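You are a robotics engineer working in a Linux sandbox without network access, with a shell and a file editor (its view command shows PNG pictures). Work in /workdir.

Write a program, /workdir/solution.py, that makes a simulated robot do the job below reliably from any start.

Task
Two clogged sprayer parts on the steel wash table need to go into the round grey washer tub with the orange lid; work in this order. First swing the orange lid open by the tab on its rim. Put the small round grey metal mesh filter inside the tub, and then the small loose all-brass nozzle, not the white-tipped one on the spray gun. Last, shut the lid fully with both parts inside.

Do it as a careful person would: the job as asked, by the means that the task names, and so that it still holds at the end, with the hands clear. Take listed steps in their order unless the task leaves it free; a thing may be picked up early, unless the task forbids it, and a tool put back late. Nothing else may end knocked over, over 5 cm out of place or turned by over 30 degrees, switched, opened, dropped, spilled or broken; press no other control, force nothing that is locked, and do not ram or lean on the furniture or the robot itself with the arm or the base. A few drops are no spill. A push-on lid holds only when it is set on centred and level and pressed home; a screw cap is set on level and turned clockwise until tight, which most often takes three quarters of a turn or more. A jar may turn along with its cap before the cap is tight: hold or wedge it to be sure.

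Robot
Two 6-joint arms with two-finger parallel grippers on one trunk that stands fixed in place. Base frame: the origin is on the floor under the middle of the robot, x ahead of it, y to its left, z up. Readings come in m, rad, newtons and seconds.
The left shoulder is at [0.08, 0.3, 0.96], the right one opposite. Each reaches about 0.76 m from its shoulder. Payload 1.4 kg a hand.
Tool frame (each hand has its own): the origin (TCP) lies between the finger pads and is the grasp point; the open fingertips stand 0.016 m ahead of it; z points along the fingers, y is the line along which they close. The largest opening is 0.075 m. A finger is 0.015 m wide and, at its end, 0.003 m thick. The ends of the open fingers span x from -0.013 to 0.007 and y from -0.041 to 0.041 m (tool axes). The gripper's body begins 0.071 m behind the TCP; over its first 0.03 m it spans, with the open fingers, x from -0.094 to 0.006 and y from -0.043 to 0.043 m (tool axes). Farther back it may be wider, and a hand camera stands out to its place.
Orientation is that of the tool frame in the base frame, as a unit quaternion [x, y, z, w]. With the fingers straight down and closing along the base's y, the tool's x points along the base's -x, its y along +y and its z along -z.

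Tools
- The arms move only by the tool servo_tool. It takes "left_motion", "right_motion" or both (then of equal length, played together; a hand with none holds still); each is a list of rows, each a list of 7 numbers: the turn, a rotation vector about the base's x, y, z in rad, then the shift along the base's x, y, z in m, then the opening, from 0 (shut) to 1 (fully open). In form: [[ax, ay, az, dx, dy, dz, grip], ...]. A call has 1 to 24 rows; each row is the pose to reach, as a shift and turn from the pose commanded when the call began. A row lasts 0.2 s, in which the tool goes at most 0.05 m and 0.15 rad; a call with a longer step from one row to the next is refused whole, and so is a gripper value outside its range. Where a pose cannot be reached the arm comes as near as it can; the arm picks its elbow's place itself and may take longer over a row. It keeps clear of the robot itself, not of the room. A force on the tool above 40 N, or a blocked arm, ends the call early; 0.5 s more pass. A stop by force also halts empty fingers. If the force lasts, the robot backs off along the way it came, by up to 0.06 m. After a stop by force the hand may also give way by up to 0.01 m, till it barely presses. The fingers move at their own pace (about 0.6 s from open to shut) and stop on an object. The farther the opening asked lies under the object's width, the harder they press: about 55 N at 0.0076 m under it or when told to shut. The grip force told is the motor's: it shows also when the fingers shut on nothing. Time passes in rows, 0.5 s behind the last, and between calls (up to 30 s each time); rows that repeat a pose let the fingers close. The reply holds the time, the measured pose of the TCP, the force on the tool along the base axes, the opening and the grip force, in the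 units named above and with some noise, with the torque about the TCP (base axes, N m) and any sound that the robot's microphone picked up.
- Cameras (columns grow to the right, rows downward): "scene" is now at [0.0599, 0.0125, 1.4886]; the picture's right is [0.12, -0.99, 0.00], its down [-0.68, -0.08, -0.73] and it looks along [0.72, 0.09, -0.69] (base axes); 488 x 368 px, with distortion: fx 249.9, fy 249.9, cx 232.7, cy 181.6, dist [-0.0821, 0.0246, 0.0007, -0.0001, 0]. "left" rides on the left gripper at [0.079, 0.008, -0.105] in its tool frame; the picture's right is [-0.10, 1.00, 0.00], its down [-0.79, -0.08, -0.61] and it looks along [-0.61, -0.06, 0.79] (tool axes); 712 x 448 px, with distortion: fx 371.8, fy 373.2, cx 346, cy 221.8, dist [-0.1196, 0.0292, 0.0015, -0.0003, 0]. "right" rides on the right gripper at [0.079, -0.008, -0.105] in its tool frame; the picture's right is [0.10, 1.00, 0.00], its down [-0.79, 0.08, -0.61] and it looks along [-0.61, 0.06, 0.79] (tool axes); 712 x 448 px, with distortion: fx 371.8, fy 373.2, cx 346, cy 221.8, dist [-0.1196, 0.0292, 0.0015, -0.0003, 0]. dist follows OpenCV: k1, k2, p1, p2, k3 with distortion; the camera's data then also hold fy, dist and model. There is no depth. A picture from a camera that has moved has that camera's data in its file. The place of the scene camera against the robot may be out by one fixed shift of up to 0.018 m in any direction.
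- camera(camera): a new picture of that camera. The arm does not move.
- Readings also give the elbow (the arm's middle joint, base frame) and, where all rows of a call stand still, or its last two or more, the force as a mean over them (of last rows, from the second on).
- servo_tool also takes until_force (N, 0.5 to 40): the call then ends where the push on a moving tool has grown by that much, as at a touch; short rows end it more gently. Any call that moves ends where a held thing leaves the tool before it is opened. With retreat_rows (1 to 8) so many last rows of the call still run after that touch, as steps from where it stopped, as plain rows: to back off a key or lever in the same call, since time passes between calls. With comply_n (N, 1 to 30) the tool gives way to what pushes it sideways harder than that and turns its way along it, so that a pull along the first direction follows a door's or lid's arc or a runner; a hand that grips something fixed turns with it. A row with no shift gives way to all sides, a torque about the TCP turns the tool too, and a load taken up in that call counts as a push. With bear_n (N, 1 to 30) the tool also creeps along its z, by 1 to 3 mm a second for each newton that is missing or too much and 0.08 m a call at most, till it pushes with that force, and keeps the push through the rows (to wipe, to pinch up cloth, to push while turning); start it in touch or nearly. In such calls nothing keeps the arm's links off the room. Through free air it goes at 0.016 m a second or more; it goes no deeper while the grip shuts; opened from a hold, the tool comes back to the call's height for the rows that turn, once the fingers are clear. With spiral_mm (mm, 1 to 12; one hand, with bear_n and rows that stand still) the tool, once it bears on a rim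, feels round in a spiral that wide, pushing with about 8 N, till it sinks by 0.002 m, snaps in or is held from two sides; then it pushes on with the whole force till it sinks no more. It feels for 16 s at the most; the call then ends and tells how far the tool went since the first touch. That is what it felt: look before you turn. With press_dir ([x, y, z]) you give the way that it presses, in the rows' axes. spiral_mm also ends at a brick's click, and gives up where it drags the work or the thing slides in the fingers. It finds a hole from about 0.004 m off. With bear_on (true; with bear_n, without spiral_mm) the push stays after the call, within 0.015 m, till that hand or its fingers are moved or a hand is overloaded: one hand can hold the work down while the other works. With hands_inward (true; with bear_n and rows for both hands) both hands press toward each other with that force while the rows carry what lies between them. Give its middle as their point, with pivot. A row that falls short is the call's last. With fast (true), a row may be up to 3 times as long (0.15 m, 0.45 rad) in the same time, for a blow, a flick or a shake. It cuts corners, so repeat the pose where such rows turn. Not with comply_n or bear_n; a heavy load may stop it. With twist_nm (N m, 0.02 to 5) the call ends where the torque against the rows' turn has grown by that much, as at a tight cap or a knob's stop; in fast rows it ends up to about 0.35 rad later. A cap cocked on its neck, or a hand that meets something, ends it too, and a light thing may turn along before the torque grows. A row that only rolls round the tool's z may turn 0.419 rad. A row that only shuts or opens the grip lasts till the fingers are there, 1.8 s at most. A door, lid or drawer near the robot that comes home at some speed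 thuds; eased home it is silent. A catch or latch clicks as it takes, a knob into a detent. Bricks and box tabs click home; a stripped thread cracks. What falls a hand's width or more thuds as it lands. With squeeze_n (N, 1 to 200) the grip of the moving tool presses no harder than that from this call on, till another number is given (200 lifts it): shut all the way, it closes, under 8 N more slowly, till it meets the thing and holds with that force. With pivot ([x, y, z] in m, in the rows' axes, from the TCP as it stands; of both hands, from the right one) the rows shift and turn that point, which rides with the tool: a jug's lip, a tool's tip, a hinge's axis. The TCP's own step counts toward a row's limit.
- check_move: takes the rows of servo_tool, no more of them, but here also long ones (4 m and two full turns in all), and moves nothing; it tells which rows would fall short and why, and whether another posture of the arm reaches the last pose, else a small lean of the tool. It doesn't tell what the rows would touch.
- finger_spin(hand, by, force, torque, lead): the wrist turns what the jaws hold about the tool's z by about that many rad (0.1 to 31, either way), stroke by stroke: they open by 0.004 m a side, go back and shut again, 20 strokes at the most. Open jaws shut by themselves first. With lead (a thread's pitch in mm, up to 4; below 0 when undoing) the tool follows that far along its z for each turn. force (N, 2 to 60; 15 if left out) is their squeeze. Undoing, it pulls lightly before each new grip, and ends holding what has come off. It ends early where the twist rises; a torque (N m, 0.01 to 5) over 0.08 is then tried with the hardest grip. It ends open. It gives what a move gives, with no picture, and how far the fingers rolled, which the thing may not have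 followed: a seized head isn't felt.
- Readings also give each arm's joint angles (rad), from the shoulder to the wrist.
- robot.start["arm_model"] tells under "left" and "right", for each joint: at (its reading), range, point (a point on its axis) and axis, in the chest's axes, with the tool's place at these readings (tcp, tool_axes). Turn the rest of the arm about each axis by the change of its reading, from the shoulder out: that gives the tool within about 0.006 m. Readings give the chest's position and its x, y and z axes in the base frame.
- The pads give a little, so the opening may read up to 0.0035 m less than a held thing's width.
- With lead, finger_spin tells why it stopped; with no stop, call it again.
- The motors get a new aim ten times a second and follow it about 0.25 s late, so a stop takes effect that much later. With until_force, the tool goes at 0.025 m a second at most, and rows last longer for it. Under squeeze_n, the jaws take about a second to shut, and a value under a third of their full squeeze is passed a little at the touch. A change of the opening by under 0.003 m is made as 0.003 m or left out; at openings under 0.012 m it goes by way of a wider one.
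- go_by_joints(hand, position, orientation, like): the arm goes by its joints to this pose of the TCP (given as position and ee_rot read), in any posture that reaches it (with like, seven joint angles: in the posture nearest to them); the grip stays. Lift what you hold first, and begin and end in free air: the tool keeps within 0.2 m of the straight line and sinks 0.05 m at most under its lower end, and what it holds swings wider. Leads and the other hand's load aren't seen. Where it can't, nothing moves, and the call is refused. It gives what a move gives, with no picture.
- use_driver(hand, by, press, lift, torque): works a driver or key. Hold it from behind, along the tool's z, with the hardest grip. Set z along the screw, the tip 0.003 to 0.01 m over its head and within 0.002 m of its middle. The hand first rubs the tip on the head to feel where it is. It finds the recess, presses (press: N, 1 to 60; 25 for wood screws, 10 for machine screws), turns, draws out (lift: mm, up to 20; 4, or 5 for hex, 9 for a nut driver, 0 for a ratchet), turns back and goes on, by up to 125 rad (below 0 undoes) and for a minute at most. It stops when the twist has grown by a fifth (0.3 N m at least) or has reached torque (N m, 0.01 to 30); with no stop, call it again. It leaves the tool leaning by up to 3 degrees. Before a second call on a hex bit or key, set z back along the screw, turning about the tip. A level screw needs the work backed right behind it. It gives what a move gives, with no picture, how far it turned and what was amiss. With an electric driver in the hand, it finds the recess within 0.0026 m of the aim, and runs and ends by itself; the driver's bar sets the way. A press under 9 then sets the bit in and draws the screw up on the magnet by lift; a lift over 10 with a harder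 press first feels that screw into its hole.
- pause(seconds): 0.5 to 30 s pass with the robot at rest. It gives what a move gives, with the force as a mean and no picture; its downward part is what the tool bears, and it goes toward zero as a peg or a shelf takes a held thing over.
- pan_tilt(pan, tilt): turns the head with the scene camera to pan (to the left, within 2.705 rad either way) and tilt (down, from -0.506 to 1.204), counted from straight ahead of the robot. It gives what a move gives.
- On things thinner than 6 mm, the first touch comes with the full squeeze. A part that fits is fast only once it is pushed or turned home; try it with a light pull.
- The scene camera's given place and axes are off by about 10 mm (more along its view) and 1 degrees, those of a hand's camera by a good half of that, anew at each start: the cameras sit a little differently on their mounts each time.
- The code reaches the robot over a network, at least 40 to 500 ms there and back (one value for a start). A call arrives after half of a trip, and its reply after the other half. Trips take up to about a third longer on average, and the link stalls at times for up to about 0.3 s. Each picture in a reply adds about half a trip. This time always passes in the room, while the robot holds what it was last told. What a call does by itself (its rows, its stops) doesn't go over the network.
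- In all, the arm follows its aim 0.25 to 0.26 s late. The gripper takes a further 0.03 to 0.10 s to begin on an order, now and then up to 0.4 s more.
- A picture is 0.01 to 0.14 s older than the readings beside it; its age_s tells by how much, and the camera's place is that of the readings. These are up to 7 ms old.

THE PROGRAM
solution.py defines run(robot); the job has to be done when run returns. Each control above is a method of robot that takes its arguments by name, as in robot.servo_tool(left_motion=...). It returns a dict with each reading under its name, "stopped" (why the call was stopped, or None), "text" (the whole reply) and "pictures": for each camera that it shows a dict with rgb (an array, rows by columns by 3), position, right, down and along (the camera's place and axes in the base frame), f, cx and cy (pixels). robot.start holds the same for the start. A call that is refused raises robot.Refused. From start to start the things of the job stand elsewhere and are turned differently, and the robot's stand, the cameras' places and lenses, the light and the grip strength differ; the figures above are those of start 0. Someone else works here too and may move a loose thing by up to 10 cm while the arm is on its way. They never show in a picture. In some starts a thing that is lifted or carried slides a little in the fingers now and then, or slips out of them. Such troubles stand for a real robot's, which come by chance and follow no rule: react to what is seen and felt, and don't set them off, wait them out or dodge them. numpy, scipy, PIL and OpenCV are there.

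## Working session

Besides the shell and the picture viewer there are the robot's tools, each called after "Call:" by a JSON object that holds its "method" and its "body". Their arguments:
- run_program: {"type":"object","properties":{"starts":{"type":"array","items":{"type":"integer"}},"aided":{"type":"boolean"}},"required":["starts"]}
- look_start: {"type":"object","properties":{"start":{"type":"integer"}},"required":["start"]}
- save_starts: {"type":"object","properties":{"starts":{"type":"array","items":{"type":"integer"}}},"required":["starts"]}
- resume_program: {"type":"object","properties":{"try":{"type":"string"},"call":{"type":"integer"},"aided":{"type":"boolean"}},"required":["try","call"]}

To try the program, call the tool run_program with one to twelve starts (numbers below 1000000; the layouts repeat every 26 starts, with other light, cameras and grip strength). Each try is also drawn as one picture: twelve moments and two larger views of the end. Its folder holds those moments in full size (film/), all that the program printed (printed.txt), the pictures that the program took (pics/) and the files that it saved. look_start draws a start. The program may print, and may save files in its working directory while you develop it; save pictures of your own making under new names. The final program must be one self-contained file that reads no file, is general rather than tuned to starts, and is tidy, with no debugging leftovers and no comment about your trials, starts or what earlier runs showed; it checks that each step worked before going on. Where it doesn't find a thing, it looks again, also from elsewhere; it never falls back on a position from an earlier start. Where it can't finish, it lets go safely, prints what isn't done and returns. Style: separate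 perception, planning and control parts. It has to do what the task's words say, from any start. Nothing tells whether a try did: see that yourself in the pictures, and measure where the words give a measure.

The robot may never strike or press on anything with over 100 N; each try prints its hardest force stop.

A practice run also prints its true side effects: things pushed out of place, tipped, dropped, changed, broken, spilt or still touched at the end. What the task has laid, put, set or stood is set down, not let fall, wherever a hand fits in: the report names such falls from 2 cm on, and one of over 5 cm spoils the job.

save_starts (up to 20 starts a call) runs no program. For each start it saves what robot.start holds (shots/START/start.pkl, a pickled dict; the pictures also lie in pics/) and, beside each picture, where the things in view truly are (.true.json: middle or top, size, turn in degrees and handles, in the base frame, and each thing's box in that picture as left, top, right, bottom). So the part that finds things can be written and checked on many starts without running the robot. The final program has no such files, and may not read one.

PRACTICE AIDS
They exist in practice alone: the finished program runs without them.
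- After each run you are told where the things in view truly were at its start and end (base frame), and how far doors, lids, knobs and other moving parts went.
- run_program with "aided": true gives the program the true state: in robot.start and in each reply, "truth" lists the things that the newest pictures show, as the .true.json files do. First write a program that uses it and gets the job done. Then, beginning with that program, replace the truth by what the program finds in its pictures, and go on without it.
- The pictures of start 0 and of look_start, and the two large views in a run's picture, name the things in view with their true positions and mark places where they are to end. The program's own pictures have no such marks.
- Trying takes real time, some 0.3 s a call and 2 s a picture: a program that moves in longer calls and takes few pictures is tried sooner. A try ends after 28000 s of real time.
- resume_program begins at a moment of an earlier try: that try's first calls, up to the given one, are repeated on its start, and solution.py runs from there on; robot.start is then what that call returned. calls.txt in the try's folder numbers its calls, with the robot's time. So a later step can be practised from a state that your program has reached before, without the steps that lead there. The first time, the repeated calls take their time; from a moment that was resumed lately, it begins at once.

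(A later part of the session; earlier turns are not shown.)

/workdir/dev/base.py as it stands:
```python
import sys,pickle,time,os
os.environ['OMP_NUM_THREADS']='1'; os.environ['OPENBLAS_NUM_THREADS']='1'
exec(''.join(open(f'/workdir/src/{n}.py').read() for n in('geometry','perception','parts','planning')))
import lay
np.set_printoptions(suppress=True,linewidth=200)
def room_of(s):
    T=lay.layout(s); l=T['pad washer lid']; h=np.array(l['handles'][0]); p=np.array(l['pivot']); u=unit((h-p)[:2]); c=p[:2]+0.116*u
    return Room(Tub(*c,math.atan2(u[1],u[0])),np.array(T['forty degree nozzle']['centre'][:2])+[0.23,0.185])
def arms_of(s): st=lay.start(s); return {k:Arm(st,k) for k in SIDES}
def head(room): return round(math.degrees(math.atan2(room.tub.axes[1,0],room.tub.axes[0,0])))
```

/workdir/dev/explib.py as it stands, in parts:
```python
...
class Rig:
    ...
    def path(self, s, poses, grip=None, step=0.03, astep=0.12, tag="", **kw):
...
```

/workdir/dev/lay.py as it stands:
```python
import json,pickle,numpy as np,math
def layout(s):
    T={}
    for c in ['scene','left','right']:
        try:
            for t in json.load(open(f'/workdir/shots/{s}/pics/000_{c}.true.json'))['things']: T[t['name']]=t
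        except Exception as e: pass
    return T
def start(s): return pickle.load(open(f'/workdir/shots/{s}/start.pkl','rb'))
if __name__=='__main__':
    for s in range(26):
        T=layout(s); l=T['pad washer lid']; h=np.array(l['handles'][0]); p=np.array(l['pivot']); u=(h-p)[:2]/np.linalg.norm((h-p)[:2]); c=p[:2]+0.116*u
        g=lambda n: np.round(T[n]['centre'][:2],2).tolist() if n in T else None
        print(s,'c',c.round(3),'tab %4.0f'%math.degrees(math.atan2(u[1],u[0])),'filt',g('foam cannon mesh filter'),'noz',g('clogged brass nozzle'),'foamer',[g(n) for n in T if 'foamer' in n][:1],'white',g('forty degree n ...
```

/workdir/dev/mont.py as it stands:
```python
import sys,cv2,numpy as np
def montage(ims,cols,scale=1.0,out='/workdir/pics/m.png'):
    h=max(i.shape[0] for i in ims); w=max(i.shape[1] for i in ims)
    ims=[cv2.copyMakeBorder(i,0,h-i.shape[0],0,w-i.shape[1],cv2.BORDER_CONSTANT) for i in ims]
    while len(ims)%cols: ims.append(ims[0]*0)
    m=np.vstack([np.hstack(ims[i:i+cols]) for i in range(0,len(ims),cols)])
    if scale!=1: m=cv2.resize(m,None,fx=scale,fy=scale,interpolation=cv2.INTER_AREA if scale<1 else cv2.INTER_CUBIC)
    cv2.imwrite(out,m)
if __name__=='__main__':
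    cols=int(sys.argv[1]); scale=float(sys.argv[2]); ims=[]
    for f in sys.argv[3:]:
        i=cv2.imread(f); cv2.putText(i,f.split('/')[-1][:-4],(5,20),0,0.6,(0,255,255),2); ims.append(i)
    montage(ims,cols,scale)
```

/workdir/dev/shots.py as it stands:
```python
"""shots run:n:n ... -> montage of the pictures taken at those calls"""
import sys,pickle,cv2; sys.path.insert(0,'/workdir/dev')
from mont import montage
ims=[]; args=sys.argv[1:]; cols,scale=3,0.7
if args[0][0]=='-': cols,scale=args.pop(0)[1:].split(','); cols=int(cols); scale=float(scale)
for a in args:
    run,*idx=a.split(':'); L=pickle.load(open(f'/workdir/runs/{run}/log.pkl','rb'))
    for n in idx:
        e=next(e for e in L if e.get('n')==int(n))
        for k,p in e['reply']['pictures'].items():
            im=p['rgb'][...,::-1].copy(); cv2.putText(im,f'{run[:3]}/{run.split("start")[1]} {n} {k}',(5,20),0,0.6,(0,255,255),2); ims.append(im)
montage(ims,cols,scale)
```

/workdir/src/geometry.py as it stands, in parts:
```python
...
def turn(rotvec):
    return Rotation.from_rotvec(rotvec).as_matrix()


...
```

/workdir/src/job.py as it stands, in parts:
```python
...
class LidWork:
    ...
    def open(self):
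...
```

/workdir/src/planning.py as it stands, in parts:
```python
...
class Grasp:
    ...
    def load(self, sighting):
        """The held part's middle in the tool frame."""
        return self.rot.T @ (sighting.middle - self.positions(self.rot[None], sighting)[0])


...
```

Call:
{"method": "run_program", "body": {"starts": [25,24,19,27,28,29,31,32], "aided": true}}

```text
start 25: the program ran to its end; ended at 332 s after 175 calls; force stops 1, the hardest at 40 N; side effects: none; picture: runs/020_start25/film.png
truly, at the start (base frame, m): pad washer lid middle [0.535, -0.026, 0.917], turned to -0.0 degrees (shut 0.0, open 95.0); pad washer middle [0.542, -0.026, 0.855], turned -94.0 degrees; clogged brass nozzle middle [0.367, 0.152, 0.817], turned 139.0 degrees; air blow gun middle [0.5, 0.302, 0.812], turned 61.0 degrees; air blow gun trigger middle [0.462, 0.295, 0.812], turned to -0.0 degrees (shut 0.0, open 18.0); forty degree nozzle middle [0.54, -0.285, 0.816], turned 90.0 degrees; wash sponge middle [0.4, -0.48, 0.817]; pad washer crank middle [0.537, -0.063, 0.945], turned to -0.0 degrees (shut 0.0, open 360.0); spray gun middle [0.477, -0.495, 0.816], turned 86.0 degrees; microfiber towel middle [0.775, 0.24, 0.803], its own corners [[0.861, 0.153, 0.801], [0.862, 0.16, 0.803], [0.857, 0.159, 0.804], [0.853, 0.157, 0.806]], 27% lying open; pump foamer middle [0.762, -0.1, 0.907], turned -90.0 degrees; foamer head middle [0.77, -0.104, 0.992], turned -90.0 degrees; foamer thumb trigger middle [0.77, -0.14, 1.053], slid to -0.0 (shut 0.0, open 0.003)
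truly, at the end (base frame, m): pad washer lid middle [0.533, -0.025, 0.917], turned to 0.0 degrees (shut 0.0, open 95.0); pad washer middle [0.541, -0.025, 0.855], turned -94.0 degrees; clogged brass nozzle middle [0.524, -0.073, 0.829], turned -171.0 degrees; wash sponge middle [0.4, -0.48, 0.817]; air blow gun trigger middle [0.462, 0.295, 0.812], turned to -0.0 degrees (shut 0.0, open 18.0); air blow gun middle [0.5, 0.302, 0.812], turned 61.0 degrees; forty degree nozzle middle [0.54, -0.285, 0.816], turned 90.0 degrees; spray gun trigger middle [0.484, -0.618, 0.816], turned to -0.0 degrees (shut 0.0, open 18.0); spray gun middle [0.477, -0.495, 0.816], turned 86.0 degrees; pad washer crank middle [0.536, -0.062, 0.945], turned to -0.3 degrees (shut 0.0, open 360.0); blower trigger middle [0.8, -0.545, 0.971], slid to -0.0 (shut 0.0, open 0.003); foamer thumb trigger middle [0.77, -0.14, 1.053], slid to -0.0 (shut 0.0, open 0.003); fifteen degree nozzle middle [0.855, -0.48, 1.075], turned 90.0 degrees
truly, parts that move: pad washer lid turns from 0 (shut) to 95 (open) degrees: -0 at the start, -0 to 87.7 on the way, 0 at the end; air blow gun trigger turns from 0 (shut) to 18 (open) degrees: -0 at the start, -0 to -0 on the way, -0 at the end; pad washer crank turns from 0 (shut) to 360 (open) degrees: -0 at the start, -0.6 to -0 on the way, -0.3 at the end; foamer thumb trigger slides from 0 (shut) to 3 (open) mm: -0 at the start, -0 to -0 on the way, -0 at the end; blower trigger slides from 0 (shut) to 3 (open) mm: -0 at the start, -0 to -0 on the way, -0 at the end; spray gun trigger turns from 0 (shut) to 18 (open) degrees: -0 at the start, -0 to -0 on the way, -0 at the end; foamer vent button slides from 0 (shut) to 3 (open) mm: -0 at the start, -0 to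 -0 on the way, -0 at the end; foamer pump slides from 0 (shut) to 55 (open) mm: -0 at the start, -0 to -0 on the way, -0 at the end
setback: the brass nozzle is not where it was
Done: both parts are in the tub and the lid is shut.

start 24: the program ran to its end; ended at 268 s after 161 calls; force stops 0; side effects: none; picture: runs/020_start24/film.png
truly, at the start (base frame, m): pad washer lid middle [0.55, 0.099, 0.917], turned to -0.0 degrees (shut 0.0, open 95.0); foam cannon mesh filter middle [0.389, -0.177, 0.808], turned 32.0 degrees; pad washer middle [0.549, 0.092, 0.855], turned 169.0 degrees; clogged brass nozzle middle [0.56, 0.305, 0.817], turned -177.0 degrees; wash sponge middle [0.45, -0.33, 0.817]; air blow gun middle [0.55, 0.452, 0.812], turned 61.0 degrees; air blow gun trigger middle [0.512, 0.445, 0.812], turned to -0.0 degrees (shut 0.0, open 18.0); spray gun trigger middle [0.534, -0.468, 0.816], turned to -0.0 degrees (shut 0.0, open 18.0); pad washer crank middle [0.513, 0.101, 0.945], turned to -0.0 degrees (shut 0.0, open 360.0); spray gun middle [0.527, -0.345, 0.816], turned 86.0 degrees; forty degree nozzle middle [0.59, -0.135, 0.816], turned 90.0 degrees; microfiber towel middle [0.825, 0.39, 0.803], its own corners [[0.911, 0.303, 0.801], [0.912, 0.31, 0.803], [0.907, 0.309, 0.804], [0.903, 0.307, 0.806]], 27% lying open
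truly, at the end (base frame, m): pad washer lid middle [0.55, 0.099, 0.917], turned to 0.0 degrees (shut 0.0, open 95.0); pad washer middle [0.549, 0.091, 0.855], turned 169.0 degrees; wash sponge middle [0.45, -0.33, 0.817]; air blow gun middle [0.55, 0.452, 0.812], turned 61.0 degrees; air blow gun trigger middle [0.512, 0.445, 0.812], turned to -0.0 degrees (shut 0.0, open 18.0); spray gun trigger middle [0.534, -0.468, 0.816], turned to -0.0 degrees (shut 0.0, open 18.0); spray gun middle [0.527, -0.345, 0.816], turned 86.0 degrees; pad washer crank middle [0.513, 0.101, 0.945], turned to 0.9 degrees (shut 0.0, open 360.0); forty degree nozzle middle [0.59, -0.135, 0.816], turned 90.0 degrees; blower trigger middle [0.85, -0.395, 0.971], slid to -0.0 (shut 0.0, open 0.003)
truly, parts that move: pad washer lid turns from 0 (shut) to 95 (open) degrees: -0 at the start, -0 to 92.6 on the way, 0 at the end; air blow gun trigger turns from 0 (shut) to 18 (open) degrees: -0 at the start, -0 to -0 on the way, -0 at the end; spray gun trigger turns from 0 (shut) to 18 (open) degrees: -0 at the start, -0 to -0 on the way, -0 at the end; pad washer crank turns from 0 (shut) to 360 (open) degrees: -0 at the start, -0 to 1.1 on the way, 0.9 at the end; blower trigger slides from 0 (shut) to 3 (open) mm: -0 at the start, -0 to -0 on the way, -0 at the end; foamer vent button slides from 0 (shut) to 3 (open) mm: -0 at the start, -0 to -0 on the way, -0 at the end; foamer pump slides from 0 (shut) to 55 (open) mm: -0 at the start, -0 to -0 on the way, -0 at the end; foamer thumb trigger slides from 0 (shut) to 3 (open) mm: -0 at the start, -0 to -0 on the way, -0 at the end
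Done: both parts are in the tub and the lid is shut.

start 19: the program ran to its end; ended at 1936 s after 605 calls; force stops 0; side effects: clogged nozzle on the floor; pad washer was pushed out of place; picture: runs/020_start19/film.png
truly, at the start (base frame, m): pad washer lid middle [0.586, 0.038, 0.917], turned to -0.0 degrees (shut 0.0, open 95.0); pad washer middle [0.579, 0.038, 0.855], turned 89.0 degrees; wash sponge middle [0.5, -0.38, 0.817]; air blow gun middle [0.6, 0.402, 0.812], turned 61.0 degrees; air blow gun trigger middle [0.562, 0.395, 0.812], turned to -0.0 degrees (shut 0.0, open 18.0); forty degree nozzle middle [0.64, -0.185, 0.816], turned 90.0 degrees; spray gun trigger middle [0.584, -0.518, 0.816], turned to -0.0 degrees (shut 0.0, open 18.0); pad washer crank middle [0.582, 0.075, 0.945], turned to -0.0 degrees (shut 0.0, open 360.0); spray gun middle [0.577, -0.395, 0.816], turned 86.0 degrees
truly, at the end (base frame, m): pad washer lid middle [0.529, 0.166, 1.035], turned to 91.2 degrees (shut 0.0, open 95.0); pad washer middle [0.559, 0.051, 0.855], turned 15.0 degrees; pad washer crank middle [0.557, 0.202, 1.03], turned to -1.0 degrees (shut 0.0, open 360.0); wash sponge middle [0.5, -0.38, 0.817]; air blow gun middle [0.6, 0.402, 0.812], turned 61.0 degrees; air blow gun trigger middle [0.562, 0.395, 0.812], turned to -0.0 degrees (shut 0.0, open 18.0); sprung scrubbing wheel middle [0.549, 0.09, 1.032], slid to -0.0 (shut 0.0, open 0.024); spray gun trigger middle [0.584, -0.518, 0.816], turned to -0.0 degrees (shut 0.0, open 18.0); spray gun middle [0.577, -0.395, 0.816], turned 86.0 degrees; forty degree nozzle middle [0.64, -0.185, 0.816], turned 90.0 degrees
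truly, parts that move: pad washer lid turns from 0 (shut) to 95 (open) degrees: -0 at the start, -0 to 91.2 on the way, 91.2 at the end; air blow gun trigger turns from 0 (shut) to 18 (open) degrees: -0 at the start, -0 to -0 on the way, -0 at the end; spray gun trigger turns from 0 (shut) to 18 (open) degrees: -0 at the start, -0 to -0 on the way, -0 at the end; pad washer crank turns from 0 (shut) to 360 (open) degrees: -0 at the start, -1.5 to -0 on the way, -1 at the end; foamer vent button slides from 0 (shut) to 3 (open) mm: -0 at the start, -0 to -0 on the way, -0 at the end; foamer pump slides from 0 (shut) to 55 (open) mm: -0 at the start, -0 to -0 on the way, -0 at the end; foamer thumb trigger slides from 0 (shut) to 3 (open) mm: -0 at the start, -0 to -0 on the way, -0 at the end; blower trigger slides from 0 (shut) to 3 (open) mm: -0 at the start, -0 to -0 on the way, -0 at the end
setback: the left arm was stopped: stopped in row 18 (left hand): the held thing left the tool; the commanded pose is now the measured one
setback: the brass nozzle wasn't found
setback: the brass nozzle wasn't found
setback: the brass nozzle wasn't found
setback: the brass nozzle wasn't found
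setback: the brass nozzle wasn't found
setback: the brass nozzle wasn't found
setback: the brass nozzle wasn't found
setback: the brass nozzle wasn't found
Not done: put the brass nozzle into the tub; shut the lid; leave the tub as it stood (the brass nozzle wasn't found).

start 27: the program ran to its end; ended at 468 s after 254 calls; force stops 0; side effects: none; picture: runs/020_start27/film.png
truly, at the start (base frame, m): pad washer lid middle [0.528, 0.068, 0.917], turned to -0.0 degrees (shut 0.0, open 95.0); foam cannon mesh filter middle [0.435, -0.124, 0.808], turned -81.0 degrees; pad washer middle [0.521, 0.066, 0.855], turned 105.0 degrees; clogged brass nozzle middle [0.469, 0.264, 0.817], turned 89.0 degrees; wash sponge middle [0.45, -0.38, 0.817]; air blow gun middle [0.55, 0.402, 0.812], turned 61.0 degrees; air blow gun trigger middle [0.512, 0.395, 0.812], turned to -0.0 degrees (shut 0.0, open 18.0); pad washer crank middle [0.513, 0.102, 0.945], turned to -0.0 degrees (shut 0.0, open 360.0); forty degree nozzle middle [0.59, -0.185, 0.816], turned 90.0 degrees; spray gun trigger middle [0.534, -0.518, 0.816], turned to -0.0 degrees (shut 0.0, open 18.0); spray gun middle [0.527, -0.395, 0.816], turned 86.0 degrees; microfiber towel middle [0.825, 0.34, 0.803], its own corners [[0.911, 0.253, 0.801], [0.912, 0.26, 0.803], [0.907, 0.259, 0.804], [0.903, 0.257, 0.806]], 27% lying open
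truly, at the end (base frame, m): pad washer lid middle [0.52, 0.06, 0.917], turned to 0.0 degrees (shut 0.0, open 95.0); pad washer middle [0.513, 0.058, 0.855], turned 104.0 degrees; wash sponge middle [0.45, -0.38, 0.817]; air blow gun middle [0.55, 0.402, 0.812], turned 61.0 degrees; air blow gun trigger middle [0.512, 0.395, 0.812], turned to -0.0 degrees (shut 0.0, open 18.0); spray gun trigger middle [0.534, -0.518, 0.816], turned to -0.0 degrees (shut 0.0, open 18.0); spray gun middle [0.527, -0.395, 0.816], turned 86.0 degrees; pad washer crank middle [0.507, 0.094, 0.945], turned to -0.5 degrees (shut 0.0, open 360.0); forty degree nozzle middle [0.59, -0.185, 0.816], turned 90.0 degrees
truly, parts that move: pad washer lid turns from 0 (shut) to 95 (open) degrees: -0 at the start, -0 to 91.4 on the way, 0 at the end; air blow gun trigger turns from 0 (shut) to 18 (open) degrees: -0 at the start, -0 to -0 on the way, -0 at the end; pad washer crank turns from 0 (shut) to 360 (open) degrees: -0 at the start, -1.2 to 0.3 on the way, -0.5 at the end; spray gun trigger turns from 0 (shut) to 18 (open) degrees: -0 at the start, -0 to -0 on the way, -0 at the end; foamer vent button slides from 0 (shut) to 3 (open) mm: -0 at the start, -0 to -0 on the way, -0 at the end; foamer pump slides from 0 (shut) to 55 (open) mm: -0 at the start, -0 to -0 on the way, -0 at the end; foamer thumb trigger slides from 0 (shut) to 3 (open) mm: -0 at the start, -0 to -0 on the way, -0 at the end; blower trigger slides from 0 (shut) to 3 (open) mm: -0 at the start, -0 to -0 on the way, -0 at the end
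setback: the mesh filter is not where it was
Done: both parts are in the tub and the lid is shut.

start 28: the program ran to its end; ended at 412 s after 224 calls; force stops 0; side effects: none; picture: runs/020_start28/film.png
truly, at the start (base frame, m): pad washer lid middle [0.517, 0.054, 0.917], turned to -0.0 degrees (shut 0.0, open 95.0); foam cannon mesh filter middle [0.416, -0.148, 0.808], turned 48.0 degrees; pad washer middle [0.51, 0.054, 0.855], turned 87.0 degrees; clogged brass nozzle middle [0.448, 0.209, 0.817], turned 73.0 degrees; wash sponge middle [0.45, -0.38, 0.817]; air blow gun middle [0.55, 0.402, 0.812], turned 61.0 degrees; forty degree nozzle middle [0.59, -0.185, 0.816], turned 90.0 degrees; pad washer crank middle [0.514, 0.091, 0.945], turned to -0.0 degrees (shut 0.0, open 360.0); spray gun trigger middle [0.534, -0.518, 0.816], turned to -0.0 degrees (shut 0.0, open 18.0); spray gun middle [0.527, -0.395, 0.816], turned 86.0 degrees; microfiber towel middle [0.825, 0.34, 0.803], its own corners [[0.911, 0.253, 0.801], [0.912, 0.26, 0.803], [0.907, 0.259, 0.804], [0.903, 0.257, 0.806]], 27% lying open
truly, at the end (base frame, m): pad washer lid middle [0.523, 0.053, 0.917], turned to 0.0 degrees (shut 0.0, open 95.0); pad washer middle [0.515, 0.053, 0.855], turned 86.0 degrees; wash sponge middle [0.45, -0.38, 0.817]; air blow gun middle [0.55, 0.402, 0.812], turned 61.0 degrees; air blow gun trigger middle [0.512, 0.395, 0.812], turned to -0.0 degrees (shut 0.0, open 18.0); spray gun trigger middle [0.534, -0.518, 0.816], turned to -0.0 degrees (shut 0.0, open 18.0); spray gun middle [0.527, -0.395, 0.816], turned 86.0 degrees; pad washer crank middle [0.52, 0.09, 0.945], turned to -0.5 degrees (shut 0.0, open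 360.0); forty degree nozzle middle [0.59, -0.185, 0.816], turned 90.0 degrees; blower trigger middle [0.85, -0.445, 0.971], slid to -0.0 (shut 0.0, open 0.003)
truly, parts that move: pad washer lid turns from 0 (shut) to 95 (open) degrees: -0 at the start, -0 to 91.3 on the way, 0 at the end; pad washer crank turns from 0 (shut) to 360 (open) degrees: -0 at the start, -1.1 to 0.1 on the way, -0.5 at the end; spray gun trigger turns from 0 (shut) to 18 (open) degrees: -0 at the start, -0 to -0 on the way, -0 at the end; blower trigger slides from 0 (shut) to 3 (open) mm: -0 at the start, -0 to -0 on the way, -0 at the end; air blow gun trigger turns from 0 (shut) to 18 (open) degrees: -0 at the start, -0 to -0 on the way, -0 at the end; foamer vent button slides from 0 (shut) to 3 (open) mm: -0 at the start, -0 to -0 on the way, -0 at the end; foamer pump slides from 0 (shut) to 55 (open) mm: -0 at the start, -0 to -0 on the way, -0 at the end; foamer thumb trigger slides from 0 (shut) to 3 (open) mm: -0 at the start, -0 to -0 on the way, -0 at the end
Done: both parts are in the tub and the lid is shut.

start 29: the program ran to its end; ended at 286 s after 160 calls; force stops 1, the hardest at 40 N; side effects: none; picture: runs/020_start29/film.png
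truly, at the start (base frame, m): pad washer lid middle [0.56, -0.012, 0.917], turned to -0.0 degrees (shut 0.0, open 95.0); foam cannon mesh filter middle [0.437, -0.261, 0.808], turned -35.0 degrees; pad washer middle [0.561, -0.019, 0.855], turned -170.0 degrees; clogged brass nozzle middle [0.463, 0.166, 0.817], turned -62.0 degrees; air blow gun middle [0.6, 0.352, 0.812], turned 61.0 degrees; wash sponge middle [0.5, -0.43, 0.817]; air blow gun trigger middle [0.562, 0.345, 0.812], turned to -0.0 degrees (shut 0.0, open 18.0); forty degree nozzle middle [0.64, -0.235, 0.816], turned 90.0 degrees; pad washer crank middle [0.525, -0.023, 0.945], turned to -0.0 degrees (shut 0.0, open 360.0); spray gun trigger middle [0.584, -0.568, 0.816], turned to -0.0 degrees (shut 0.0, open 18.0); spray gun middle [0.577, -0.445, 0.816], turned 86.0 degrees
truly, at the end (base frame, m): pad washer lid middle [0.559, -0.012, 0.917], turned to 0.0 degrees (shut 0.0, open 95.0); foam cannon mesh filter middle [0.549, 0.009, 0.82], turned -11.0 degrees; pad washer middle [0.56, -0.02, 0.855], turned -170.0 degrees; clogged brass nozzle middle [0.541, -0.048, 0.829], turned -69.0 degrees; wash sponge middle [0.5, -0.43, 0.817]; air blow gun middle [0.6, 0.352, 0.812], turned 61.0 degrees; air blow gun trigger middle [0.562, 0.345, 0.812], turned to -0.0 degrees (shut 0.0, open 18.0); spray gun trigger middle [0.584, -0.568, 0.816], turned to -0.0 degrees (shut 0.0, open 18.0); spray gun middle [0.577, -0.445, 0.816], turned 86.0 degrees; forty degree nozzle middle [0.64, -0.235, 0.816], turned 90.0 degrees; pad washer crank middle [0.524, -0.024, 0.945], turned to 0.6 degrees (shut 0.0, open 360.0)
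truly, parts that move: pad washer lid turns from 0 (shut) to 95 (open) degrees: -0 at the start, -0 to 90.2 on the way, 0 at the end; air blow gun trigger turns from 0 (shut) to 18 (open) degrees: -0 at the start, -0 to -0 on the way, -0 at the end; pad washer crank turns from 0 (shut) to 360 (open) degrees: -0 at the start, -0.3 to 1 on the way, 0.6 at the end; spray gun trigger turns from 0 (shut) to 18 (open) degrees: -0 at the start, -0 to -0 on the way, -0 at the end; foamer vent button slides from 0 (shut) to 3 (open) mm: -0 at the start, -0 to -0 on the way, -0 at the end; foamer pump slides from 0 (shut) to 55 (open) mm: -0 at the start, -0 to -0 on the way, -0 at the end; foamer thumb trigger slides from 0 (shut) to 3 (open) mm: -0 at the start, -0 to -0 on the way, -0 at the end; sprung scrubbing wheel slides from 0 (shut) to 24 (open) mm: -0 at the start, -0 to 16.9 on the way, 16.9 at the end
Done: both parts are in the tub and the lid is shut.

start 31: the program ran to its end; ended at 302 s after 169 calls; force stops 0; side effects: none; picture: runs/020_start31/film.png
truly, at the start (base frame, m): pad washer lid middle [0.484, 0.026, 0.917], turned to -0.0 degrees (shut 0.0, open 95.0); foam cannon mesh filter middle [0.389, -0.271, 0.808], turned 177.0 degrees; pad washer middle [0.484, 0.019, 0.855], turned -177.0 degrees; clogged brass nozzle middle [0.438, 0.261, 0.817], turned -57.0 degrees; wash sponge middle [0.45, -0.38, 0.817]; air blow gun middle [0.55, 0.402, 0.812], turned 61.0 degrees; air blow gun trigger middle [0.512, 0.395, 0.812], turned to -0.0 degrees (shut 0.0, open 18.0); forty degree nozzle middle [0.59, -0.185, 0.816], turned 90.0 degrees; spray gun trigger middle [0.534, -0.518, 0.816], turned to -0.0 degrees (shut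 0.0, open 18.0); spray gun middle [0.527, -0.395, 0.816], turned 86.0 degrees; pad washer crank middle [0.447, 0.019, 0.945], turned to -0.0 degrees (shut 0.0, open 360.0); microfiber towel middle [0.825, 0.34, 0.803], its own corners [[0.911, 0.253, 0.801], [0.912, 0.26, 0.803], [0.907, 0.259, 0.804], [0.903, 0.257, 0.806]], 27% lying open
truly, at the end (base frame, m): pad washer lid middle [0.472, 0.041, 0.917], turned to -0.0 degrees (shut 0.0, open 95.0); foam cannon mesh filter middle [0.462, 0.056, 0.82], turned -165.0 degrees; pad washer middle [0.473, 0.034, 0.855], turned -173.0 degrees; clogged brass nozzle middle [0.451, -0.022, 0.829], turned -52.0 degrees; wash sponge middle [0.45, -0.38, 0.817]; air blow gun middle [0.55, 0.402, 0.812], turned 61.0 degrees; air blow gun trigger middle [0.512, 0.395, 0.812], turned to -0.0 degrees (shut 0.0, open 18.0); spray gun trigger middle [0.534, -0.518, 0.816], turned to -0.0 degrees (shut 0.0, open 18.0); spray gun middle [0.527, -0.395, 0.816], turned 86.0 degrees; pad washer crank middle [0.436, 0.033, 0.945], turned to -1.8 degrees (shut 0.0, open 360.0); forty degree nozzle middle [0.59, -0.185, 0.816], turned 90.0 degrees; sprung scrubbing wheel middle [0.473, 0.036, 0.856], slid to 0.0169 (shut 0.0, open 0.024)
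truly, parts that move: pad washer lid turns from 0 (shut) to 95 (open) degrees: -0 at the start, -0 to 90.2 on the way, -0 at the end; air blow gun trigger turns from 0 (shut) to 18 (open) degrees: -0 at the start, -0 to -0 on the way, -0 at the end; spray gun trigger turns from 0 (shut) to 18 (open) degrees: -0 at the start, -0 to -0 on the way, -0 at the end; pad washer crank turns from 0 (shut) to 360 (open) degrees: -0 at the start, -2.7 to -0 on the way, -1.8 at the end; foamer vent button slides from 0 (shut) to 3 (open) mm: -0 at the start, -0 to -0 on the way, -0 at the end; foamer pump slides from 0 (shut) to 55 (open) mm: -0 at the start, -0 to -0 on the way, -0 at the end; foamer thumb trigger slides from 0 (shut) to 3 (open) mm: -0 at the start, -0 to -0 on the way, -0 at the end; sprung scrubbing wheel slides from 0 (shut) to 24 (open) mm: -0 at the start, -0 to 16.9 on the way, 16.9 at the end
Done: both parts are in the tub and the lid is shut.

start 32: the program ran to its end; ended at 275 s after 161 calls; force stops 0; side effects: none; picture: runs/020_start32/film.png
truly, at the start (base frame, m): pad washer lid middle [0.518, 0.018, 0.917], turned to -0.0 degrees (shut 0.0, open 95.0); foam cannon mesh filter middle [0.399, -0.181, 0.808], turned 76.0 degrees; pad washer middle [0.525, 0.022, 0.855], turned -61.0 degrees; clogged brass nozzle middle [0.429, 0.293, 0.817], turned -171.0 degrees; wash sponge middle [0.45, -0.38, 0.817]; air blow gun middle [0.55, 0.402, 0.812], turned 61.0 degrees; air blow gun trigger middle [0.512, 0.395, 0.812], turned to -0.0 degrees (shut 0.0, open 18.0); forty degree nozzle middle [0.59, -0.185, 0.816], turned 90.0 degrees; spray gun trigger middle [0.534, -0.518, 0.816], turned to -0.0 degrees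 (shut 0.0, open 18.0); spray gun middle [0.527, -0.395, 0.816], turned 86.0 degrees; pad washer crank middle [0.541, -0.011, 0.945], turned to -0.0 degrees (shut 0.0, open 360.0); microfiber towel middle [0.825, 0.34, 0.803], its own corners [[0.911, 0.253, 0.801], [0.912, 0.26, 0.803], [0.907, 0.259, 0.804], [0.903, 0.257, 0.806]], 27% lying open
truly, at the end (base frame, m): pad washer lid middle [0.519, 0.018, 0.917], turned to 0.0 degrees (shut 0.0, open 95.0); pad washer middle [0.525, 0.022, 0.855], turned -61.0 degrees; wash sponge middle [0.45, -0.38, 0.817]; air blow gun middle [0.55, 0.402, 0.812], turned 61.0 degrees; air blow gun trigger middle [0.512, 0.395, 0.812], turned to -0.0 degrees (shut 0.0, open 18.0); spray gun trigger middle [0.534, -0.518, 0.816], turned to -0.0 degrees (shut 0.0, open 18.0); spray gun middle [0.527, -0.395, 0.816], turned 86.0 degrees; forty degree nozzle middle [0.59, -0.185, 0.816], turned 90.0 degrees; pad washer crank middle [0.541, -0.011, 0.945], turned to 0.3 degrees (shut 0.0, open 360.0)
truly, parts that move: pad washer lid turns from 0 (shut) to 95 (open) degrees: -0 at the start, -0 to 88.6 on the way, 0 at the end; air blow gun trigger turns from 0 (shut) to 18 (open) degrees: -0 at the start, -0 to -0 on the way, -0 at the end; spray gun trigger turns from 0 (shut) to 18 (open) degrees: -0 at the start, -0 to -0 on the way, -0 at the end; pad washer crank turns from 0 (shut) to 360 (open) degrees: -0 at the start, -0.4 to 0.3 on the way, 0.3 at the end; foamer vent button slides from 0 (shut) to 3 (open) mm: -0 at the start, -0 to -0 on the way, -0 at the end; foamer pump slides from 0 (shut) to 55 (open) mm: -0 at the start, -0 to -0 on the way, -0 at the end; foamer thumb trigger slides from 0 (shut) to 3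 (open) mm: -0 at the start, -0 to -0 on the way, -0 at the end; sprung scrubbing wheel slides from 0 (shut) to 24 (open) mm: -0 at the start, -0 to 16.9 on the way, 16.9 at the end
Done: both parts are in the tub and the lid is shut.
```

```bash
cd /workdir; sed -n '/look b/,$p' runs/020_start19/notes.txt | cut -c1-220 | head -40; cat dev/trace.py; cat dev/replay.py | head -40
```

```text
136 look b scene 0.71 [0.515 0.209 0.817] next 0.50 err [ 2.   7.4 -0. ] tilt 0 (1s)
139 look b left 0.74 [0.507 0.208 0.818] next -0.03 err [-5.7  6.1  1.1] tilt 0 (2s)
139 plan_transfer left cost 4.7 up [-0.63  0.17 -0.75] y [0.91 0.37 0.17] clutter 228 (2s)
139 plan_transfer left cost 4.0 up [-0.58  0.17 -0.8 ] y [0.88 0.44 0.17] clutter 228 (4s)
140 route left legs 2 clear 35 (0s)
142 look b left 0.62 [0.508 0.21  0.819] next 0.48 err [-5.1  8.5  1.9] tilt 0 (1s)
148 look b left 0.66 [0.507 0.212 0.817] next 0.53 err [-6.2  9.5 -0.3] tilt 0 (1s)
153 set_grip left 0.000 -> 0.0145 tip z 0.8201 (0s)
155 held err [-5.6 11.8 -0.7] tilt 5
155 route left legs 4 clear 35 (1s)
155 MOVED clogged brass nozzle [0.494, 0.223, 0.868] -> [0.748, 0.695, 0.055] tilt 44 from tub 0.674
156    ! ['heard: thud, thud', 'stopped in row 18 (left hand): the held thing left the tool; the commanded pose is now the measured one', 'stopped in row 18 (left hand): the held thing left the tool; the commanded pose i
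156 SETBACK the left arm was stopped: stopped in row 18 (left hand): the held thing left the tool; the commanded pose is now the measured one
156 MOVED clogged brass nozzle [0.748, 0.695, 0.055] -> [0.8, 1.125, 0.023] tilt 90 from tub 1.103
157    ! ['heard: thud, thud, thud, thud']
159    lid scene True [112 112   0   6] angle 91.5+-0.5 true [  0.56    0.048 -75.001  91.207] err [3.  8.5 1.1]
160 route left legs 2 clear 35 (0s)
162 look b left 0.01 [0.475 0.36  0.809] next -0.03 MISS [] [0.8, 1.125, 0.023] (7s)
163 route left legs 4 clear 44 (3s)
166 look b left -0.00 [ 0.641 -0.202  0.82 ] next -0.03 MISS [] [0.8, 1.125, 0.023] (10s)
166 route left legs 3 clear 42 (1s)
169 look b scene 0.49 [ 0.651 -0.217  0.817] next 0.39 MISS [] [0.8, 1.125, 0.023] (2s)
172 look b right 0.18 [ 0.647 -0.214  0.804] next -0.00 MISS [] [0.8, 1.125, 0.023] (8s)
174 route left legs 2 clear 42 (0s)
176 look b left -0.03 [0.767 0.254 0.803] next -0.03 MISS [] [0.8, 1.125, 0.023] (9s)
177 route left legs 2 clear 41 (0s)
180 look b right -0.00 [ 0.577 -0.181  0.814] next -0.00 MISS [] [0.8, 1.125, 0.023] (7s)
184 look b left -0.02 [0.424 0.079 0.816] next -0.04 MISS [] [0.8, 1.125, 0.023] (10s)
189 look b right -0.03 [0.427 0.233 0.8  ] next -0.03 MISS [] [0.8, 1.125, 0.023] (5s)
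190 route right legs 3 clear 41 (0s)
192 look b right -0.03 [ 0.708 -0.093  0.796] next -0.03 MISS [] [0.8, 1.125, 0.023] (6s)
195 look b right 0.09 [ 0.646 -0.211  0.815] next -0.03 MISS [] [0.8, 1.125, 0.023] (6s)
196 route right legs 2 clear 36 (0s)
199 look b right -0.04 [ 0.45  -0.32   0.791] next -0.04 MISS [] [0.8, 1.125, 0.023] (7s)
202 look b right 0.22L [ 0.645 -0.207  0.81 ] next 0.03 MISS [] [0.8, 1.125, 0.023] (7s)
206 look b left 0.10 [0.503 0.487 0.817] next 0.02 MISS [] [0.8, 1.125, 0.023] (5s)
210 look b right 0.05 [ 0.528 -0.581  0.81 ] next -0.03 MISS [] [0.8, 1.125, 0.023] (7s)
214 look b left -0.01 [0.527 0.459 0.809] next -0.04 MISS [] [0.8, 1.125, 0.023] (7s)
214 SETBACK the brass nozzle wasn't found
216    lid scene True [112 112   0   6] angle 91.5+-0.5 true [  0.56    0.048 -75.001  91.207] err [2.7 8.6 1.1]
"""trace run a b side: nib position in tub axes (believed), forces, per call"""
import sys; sys.path.insert(0,'/workdir/dev')
from base import *
def trace(run,a,b,side,nib=(0,0,0)):
    L=pickle.load(open(f'/workdir/runs/{run}/log.pkl','rb')); st=L[0]['reply']; arms={k:Arm(st,k) for k in SIDES}; B=Belief(arms); arm=arms[side]
    for e in L:
        if e['name']=='lid': B.mean=e['after']
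        if a<=e.get('n',-1)<=b and e['name']=='servo_tool' and side+'_motion' in e['kw']:
            r=e['reply']; q=B.true_joints(side,np.array(r[side+'_joint angles'])[Arm.JOINTS]); pos,rot=arm.forward(q); t=B.tub
            rows=np.array(e['kw'][side+'_motion'])
            print(e['n'],len(rows),'F' if e['kw'].get('fast') else ' ','d',(rows[-1,3:6]*1000).round(),'nib',(t.to_lid(pos+rot@(NIB+nib),B.angle)*1000).round(),'F',np.round(r[side+'_wrist_force']),'q',q.round(2),'z',(t.axes.T@rot[:,2]).round(2),'y',(t.axes.T@rot[:,1]).round(2), 'SHORT' if 'short' in r['text'] else '')
if __name__=='__main__':
    trace(sys.argv[1],int(sys.argv[2]),int(sys.argv[3]),sys.argv[4],[0,float(sys.argv[5])*JAW/2,0])
"""replay(run, upto, hook): runs a solution against a run's logged replies; returns namespace + worker at call upto."""
import os,sys,pickle
os.environ['OMP_NUM_THREADS']='1'; os.environ['OPENBLAS_NUM_THREADS']='1'
import numpy as np
np.set_printoptions(suppress=True,linewidth=200,precision=4)
class Stop(BaseException): pass
class Fake:
    class Refused(Exception): pass
    def __init__(s,run,upto):
        L=pickle.load(open(f'/workdir/runs/{run}/log.pkl','rb')); s.L=L
        st=[e for e in L if e['name']=='start']
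        s.start=st[0]['reply'] if st else pickle.load(open('/workdir/shots/%s/start.pkl'%run.split('start')[1],'rb'))
        s.calls=[e for e in L if 'n' in e]; s.k=0; s.upto=upto
    def __getattr__(s,name):
        def call(**kw):
            if s.k>=min(s.upto,len(s.calls)): raise Stop()
            e=s.calls[s.k]; s.k+=1
            if e['name']!=name: print('diverged at',s.k,name,e['name']); raise Stop()
            return e['reply']
        return call
def load(run,current=False):
    ns={}
    if current: text=''.join(open(f'/workdir/src/{n}.py').read() for n in('geometry','perception','parts','planning','control','job'))
    else: text=open(f'/workdir/runs/{run}/solution.py').read().split('import pickle, time, traceback')[0]
    exec(compile(text,'sol','exec'),ns); return ns
def replay(run,upto,ns):
    box={}
    W=ns['Worker']; old=W.__init__
    def init(self,robot): box['w']=self; old(self,robot)
    W.__init__=init
    f=Fake(run,upto)
    try: ns['run'](f)
    except Stop: pass
    W.__init__=old
    return box['w'],f
```

```bash
cd /workdir; cat > /tmp/a.py <<'EOF'
import sys; sys.path.insert(0,'/workdir/dev')
from base import *
L=pickle.load(open('/workdir/runs/020_start19/log.pkl','rb'))
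C={e['n']:e for e in L if 'n' in e}
p0=np.array(C[155]['reply']['left_position']); R0=Rotation.from_quat(C[155]['reply']['left_ee_rot']).as_matrix()
print(p0,R0[:,2].round(2),C[155]['reply']['left_width'],C[155]['reply']['left_grip_force'])
for r in C[156]['kw']['left_motion']: print((p0+r[3:6]).round(3),(turn(r[:3])@R0)[:,2].round(2),(turn(r[:3])@R0)[:,1].round(2))
print(C[156]['reply']['text'])
for n in (153,154): print(C[n]['reply']['text'][:900]); print(C[n]['kw'].get('squeeze_n'))
EOF
python3 /tmp/a.py; python3 dev/shots.py -3,0.7 020_start19:142:148:155; grep -H "left the tool\|slid out" runs/0*/notes.txt | cut -c1-150; grep -H "held err" runs/019*/notes.txt runs/02*/notes.txt | cut -c1-150
```

```text
runs/019_start19/notes.txt:140    ! ['stopped in row 6 (left hand): the held thing left the tool; the commanded pose is now the measured one', 'stoppe
runs/019_start19/notes.txt:141 SETBACK the brass nozzle slid out of the fingers
runs/019_start30/notes.txt:137    ! ['stopped in row 6 (left hand): the held thing left the tool; the commanded pose is now the measured one', 'stoppe
runs/019_start30/notes.txt:138 SETBACK the brass nozzle slid out of the fingers
runs/020_start19/notes.txt:156    ! ['heard: thud, thud', 'stopped in row 18 (left hand): the held thing left the tool; the commanded pose is now the 
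runs/020_start19/notes.txt:156 SETBACK the left arm was stopped: stopped in row 18 (left hand): the held thing left the tool; the commanded pose is no
runs/019_start19/notes.txt:106 held err [-0.1  3.5  2. ] tilt 2
runs/019_start19/notes.txt:181 held err [-0.5  0.4 -3.5] tilt 98
runs/019_start23/notes.txt: 94 held err [-7.1 -3.7  7.3] tilt 1
runs/019_start23/notes.txt:130 held err [-1.5 -0.7 -0.7] tilt 1
runs/019_start24/notes.txt:155 held err [-3.9 -0.8  0.7] tilt 1
runs/019_start24/notes.txt:200 held err [13.8 -0.8 -3.1] tilt 2
runs/019_start30/notes.txt:107 held err [-10.7  -1.7   3.6] tilt 1
runs/019_start30/notes.txt:159 held err [ 10.3 -10.   -1.8] tilt 1
runs/019_start34/notes.txt:121 held err [ 3.7 -1.8  0.4] tilt 1
runs/019_start34/notes.txt:196 held err [10.6  4.8 -1.6] tilt 10
runs/020_start19/notes.txt:115 held err [6.  5.3 2.3] tilt 2
runs/020_start19/notes.txt:155 held err [-5.6 11.8 -0.7] tilt 5
runs/020_start24/notes.txt: 83 held err [ 7.   3.8 10.2] tilt 3
runs/020_start24/notes.txt:120 held err [ 4.6 -0.1  1. ] tilt 2
runs/020_start25/notes.txt: 85 held err [ -1.4 -16.5   1.2] tilt 1
runs/020_start25/notes.txt:130 held err [ 3.2  1.4 -1. ] tilt 1
runs/020_start27/notes.txt:131 held err [ 8.7 -1.3  1.6] tilt 2
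runs/020_start27/notes.txt:166 held err [4.9 1.7 1.4] tilt 1
runs/020_start28/notes.txt:105 held err [-6.8  2.2  0.2] tilt 1
runs/020_start28/notes.txt:140 held err [-9.5  7.5  0.8] tilt 2
runs/020_start29/notes.txt: 81 held err [ 2.   0.1 -0.6] tilt 2
runs/020_start29/notes.txt:120 held err [ 8.5 -0.8 -0.9] tilt 2
runs/020_start31/notes.txt: 89 held err [-1.6  5.   5.2] tilt 1
runs/020_start31/notes.txt:123 held err [-9.2  5.   1.7] tilt 2
runs/020_start32/notes.txt: 81 held err [6.6 0.7 1.9] tilt 1
runs/020_start32/notes.txt:112 held err [-0.2  3.5  0.2] tilt 2Traceback (most recent call last):
  File "/tmp/a.py", line 5, in <module>
    p0=np.array(C[155]['reply']['left_position']); R0=Rotation.from_quat(C[155]['reply']['left_ee_rot']).as_matrix()
                ~~~~~~~~~~~~~~~^^^^^^^^^^^^^^^^^
KeyError: 'left_position'
```

View /workdir/pics/m.png

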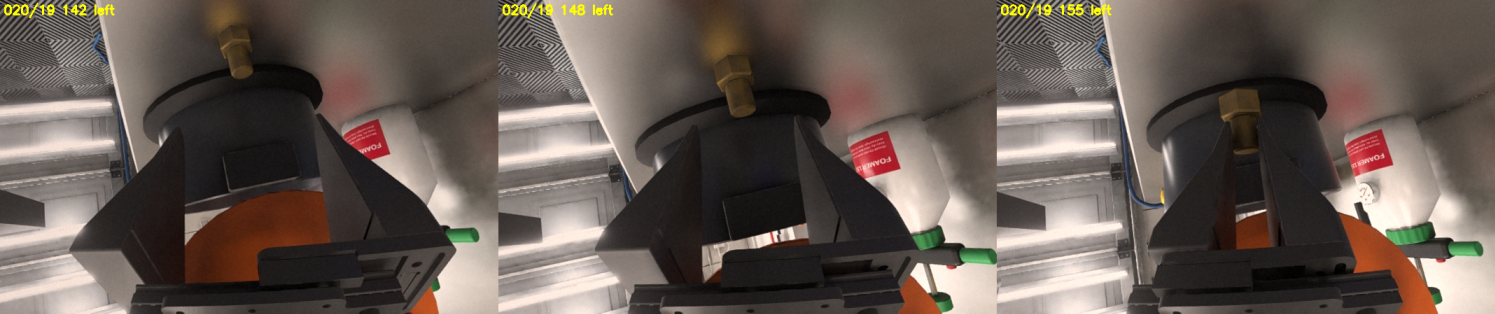

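```bash
cd /workdir; cat > /tmp/a.py <<'EOF'
import sys; sys.path.insert(0,'/workdir/dev')
from base import *
L=pickle.load(open('/workdir/runs/020_start19/log.pkl','rb'))
C={e['n']:e for e in L if 'n' in e}
r=C[154]['reply']; p0=np.array(r['left_position']); R0=Rotation.from_quat(r['left_ee_rot']).as_matrix()
print(p0,R0[:,2].round(2),r['left_width'],r['left_grip_force'])
for k,r in enumerate(C[156]['kw']['left_motion']): print(k+1,(p0+r[3:6]).round(3),(turn(r[:3])@R0)[:,2].round(2),(turn(r[:3])@R0)[:,1].round(2))
print(C[156]['reply']['text'][:700])
for n in (153,154): print(C[n]['reply']['left_width'],C[n]['reply']['left_grip_force'],C[n]['kw'].get('squeeze_n'))
L=pickle.load(open('/workdir/runs/019_start19/log.pkl','rb'))
C={e['n']:e for e in L if 'n' in e}
for n in (138,139,140): print(C[n]['reply'].get('left_width'),C[n]['reply'].get('left_grip_force'),C[n]['kw'].get('squeeze_n'),C[n]['reply']['clock'])
EOF
python3 /tmp/a.py; sed -n '/^13[0-9] /p;/^14[0-6] /p' runs/019_start19/notes.txt | cut -c1-200
```

```text
[0.4861 0.2354 0.8886] [ 0.37 -0.51 -0.78] 0.0144 26.5
1 [0.499 0.257 0.913] [ 0.43 -0.47 -0.77] [0.85 0.49 0.18]
2 [0.509 0.279 0.938] [ 0.48 -0.42 -0.77] [0.81 0.54 0.21]
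3 [0.516 0.301 0.963] [ 0.53 -0.38 -0.76] [0.77 0.6  0.23]
4 [0.52  0.323 0.988] [ 0.57 -0.33 -0.75] [0.72 0.65 0.26]
5 [0.521 0.345 1.014] [ 0.61 -0.28 -0.74] [0.66 0.7  0.28]
6 [0.519 0.368 1.041] [ 0.65 -0.22 -0.73] [0.6  0.74 0.31]
7 [0.514 0.389 1.067] [ 0.68 -0.16 -0.71] [0.53 0.78 0.33]
8 [0.531 0.372 1.091] [ 0.72 -0.14 -0.68] [0.47 0.81 0.33]
9 [0.545 0.353 1.115] [ 0.76 -0.13 -0.64] [0.41 0.85 0.33]
10 [0.557 0.331 1.14 ] [ 0.8  -0.11 -0.59] [0.35 0.88 0.31]
11 [0.566 0.309 1.164] [ 0.84 -0.11 -0.54] [0.3  0.91 0.28]
12 [0.573 0.286 1.188] [ 0.87 -0.11 -0.48] [0.24 0.94 0.23]
13 [0.577 0.263 1.212] [ 0.9  -0.11 -0.42] [0.2  0.96 0.18]
14 [0.578 0.238 1.236] [ 0.93 -0.11 -0.36] [0.16 0.98 0.11]
15 [0.577 0.214 1.259] [ 0.95 -0.11 -0.3 ] [0.13 0.99 0.03]
16 [0.576 0.191 1.261] [ 0.95 -0.12 -0.29] [ 0.12  0.99 -0.03]
17 [0.576 0.163 1.239] [ 0.93 -0.14 -0.34] [ 0.13  0.99 -0.06]
18 [0.574 0.137 1.217] [ 0.91 -0.15 -0.39] [ 0.13  0.99 -0.08]
19 [0.57  0.112 1.196] [ 0.88 -0.16 -0.44] [ 0.13  0.99 -0.1 ]
20 [0.563 0.085 1.174] [ 0.86 -0.17 -0.49] [ 0.13  0.99 -0.11]
21 [0.555 0.06  1.154] [ 0.83 -0.17 -0.53] [ 0.12  0.98 -0.12]
22 [0.544 0.035 1.132] [ 0.8  -0.17 -0.57] [ 0.12  0.99 -0.12]
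23 [0.531 0.011 1.11 ] [ 0.78 -0.16 -0.61] [ 0.11  0.99 -0.12]
24 [ 0.517 -0.011  1.091] [ 0.75 -0.16 -0.64] [ 0.11  0.99 -0.11]
clock: 247.9
left_position: [0.5757, 0.1576, 1.2476]
left_ee_rot: [0.036, 0.813, -0.06, 0.578]
left_wrist_force: [3.1, -0.7, 1.9]
left_torque: [0.01, 0.03, -0.03]
left_width: 0.0
left_grip_force: 42.1
left_joint angles: [0.307, 0.466, 0.0, 0.595, 0.845, 1.721, 0.11]
left_elbow: [0.1918, 0.2579, 1.1962]
right_position: [0.4179, -0.4037, 1.0924]
right_ee_rot: [0.107, 0.907, -0.064, 0.403]
right_wrist_force: [0.7, -0.1, -1.0]
right_torque: [-0.01, -0.04, 0.01]
right_width: 0.075
right_grip_force: 0.0
right_joint angles: [-0.279, -0.155, 0.0, 1.707, 0.749, 1.567, -0.044]
right_elbow: [0.0401, -0.294, 1.2209]
left joints allow a turn about the tool's z of: [2.094, -1.92]
chest position: [0.0, 0.0
0.0145 26.5 30
0.0144 26.5 None
0.0515 0.1 None 206.7
0.015 26.4 30 209.0
0.0 35.6 None 212.0
133 look b left 0.50 [0.507 0.209 0.817] err [-5.7  7.3 -0.1] tilt 0 (0s)
139 set_grip left 0.000 -> 0.0150 tip z 0.8213 (0s)
139 MOVED clogged brass nozzle [0.512, 0.201, 0.818] -> [0.494, 0.261, 0.811] tilt 99 from tub 0.222
140    ! ['stopped in row 6 (left hand): the held thing left the tool; the commanded pose is now the measured one', 'stopped in row 6 (left hand): the held thing left the tool; the commanded pose is n
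141 SETBACK the brass nozzle slid out of the fingers
143    lid scene True [109 109   0   6] angle 91.5+-0.5 true [  0.556   0.048 -77.353  91.607] err [4.8 6.2 1. ]
146 look b left 0.44L [0.49  0.267 0.811] err [-3.9  5.6  0.3] tilt 99 (17s)
```

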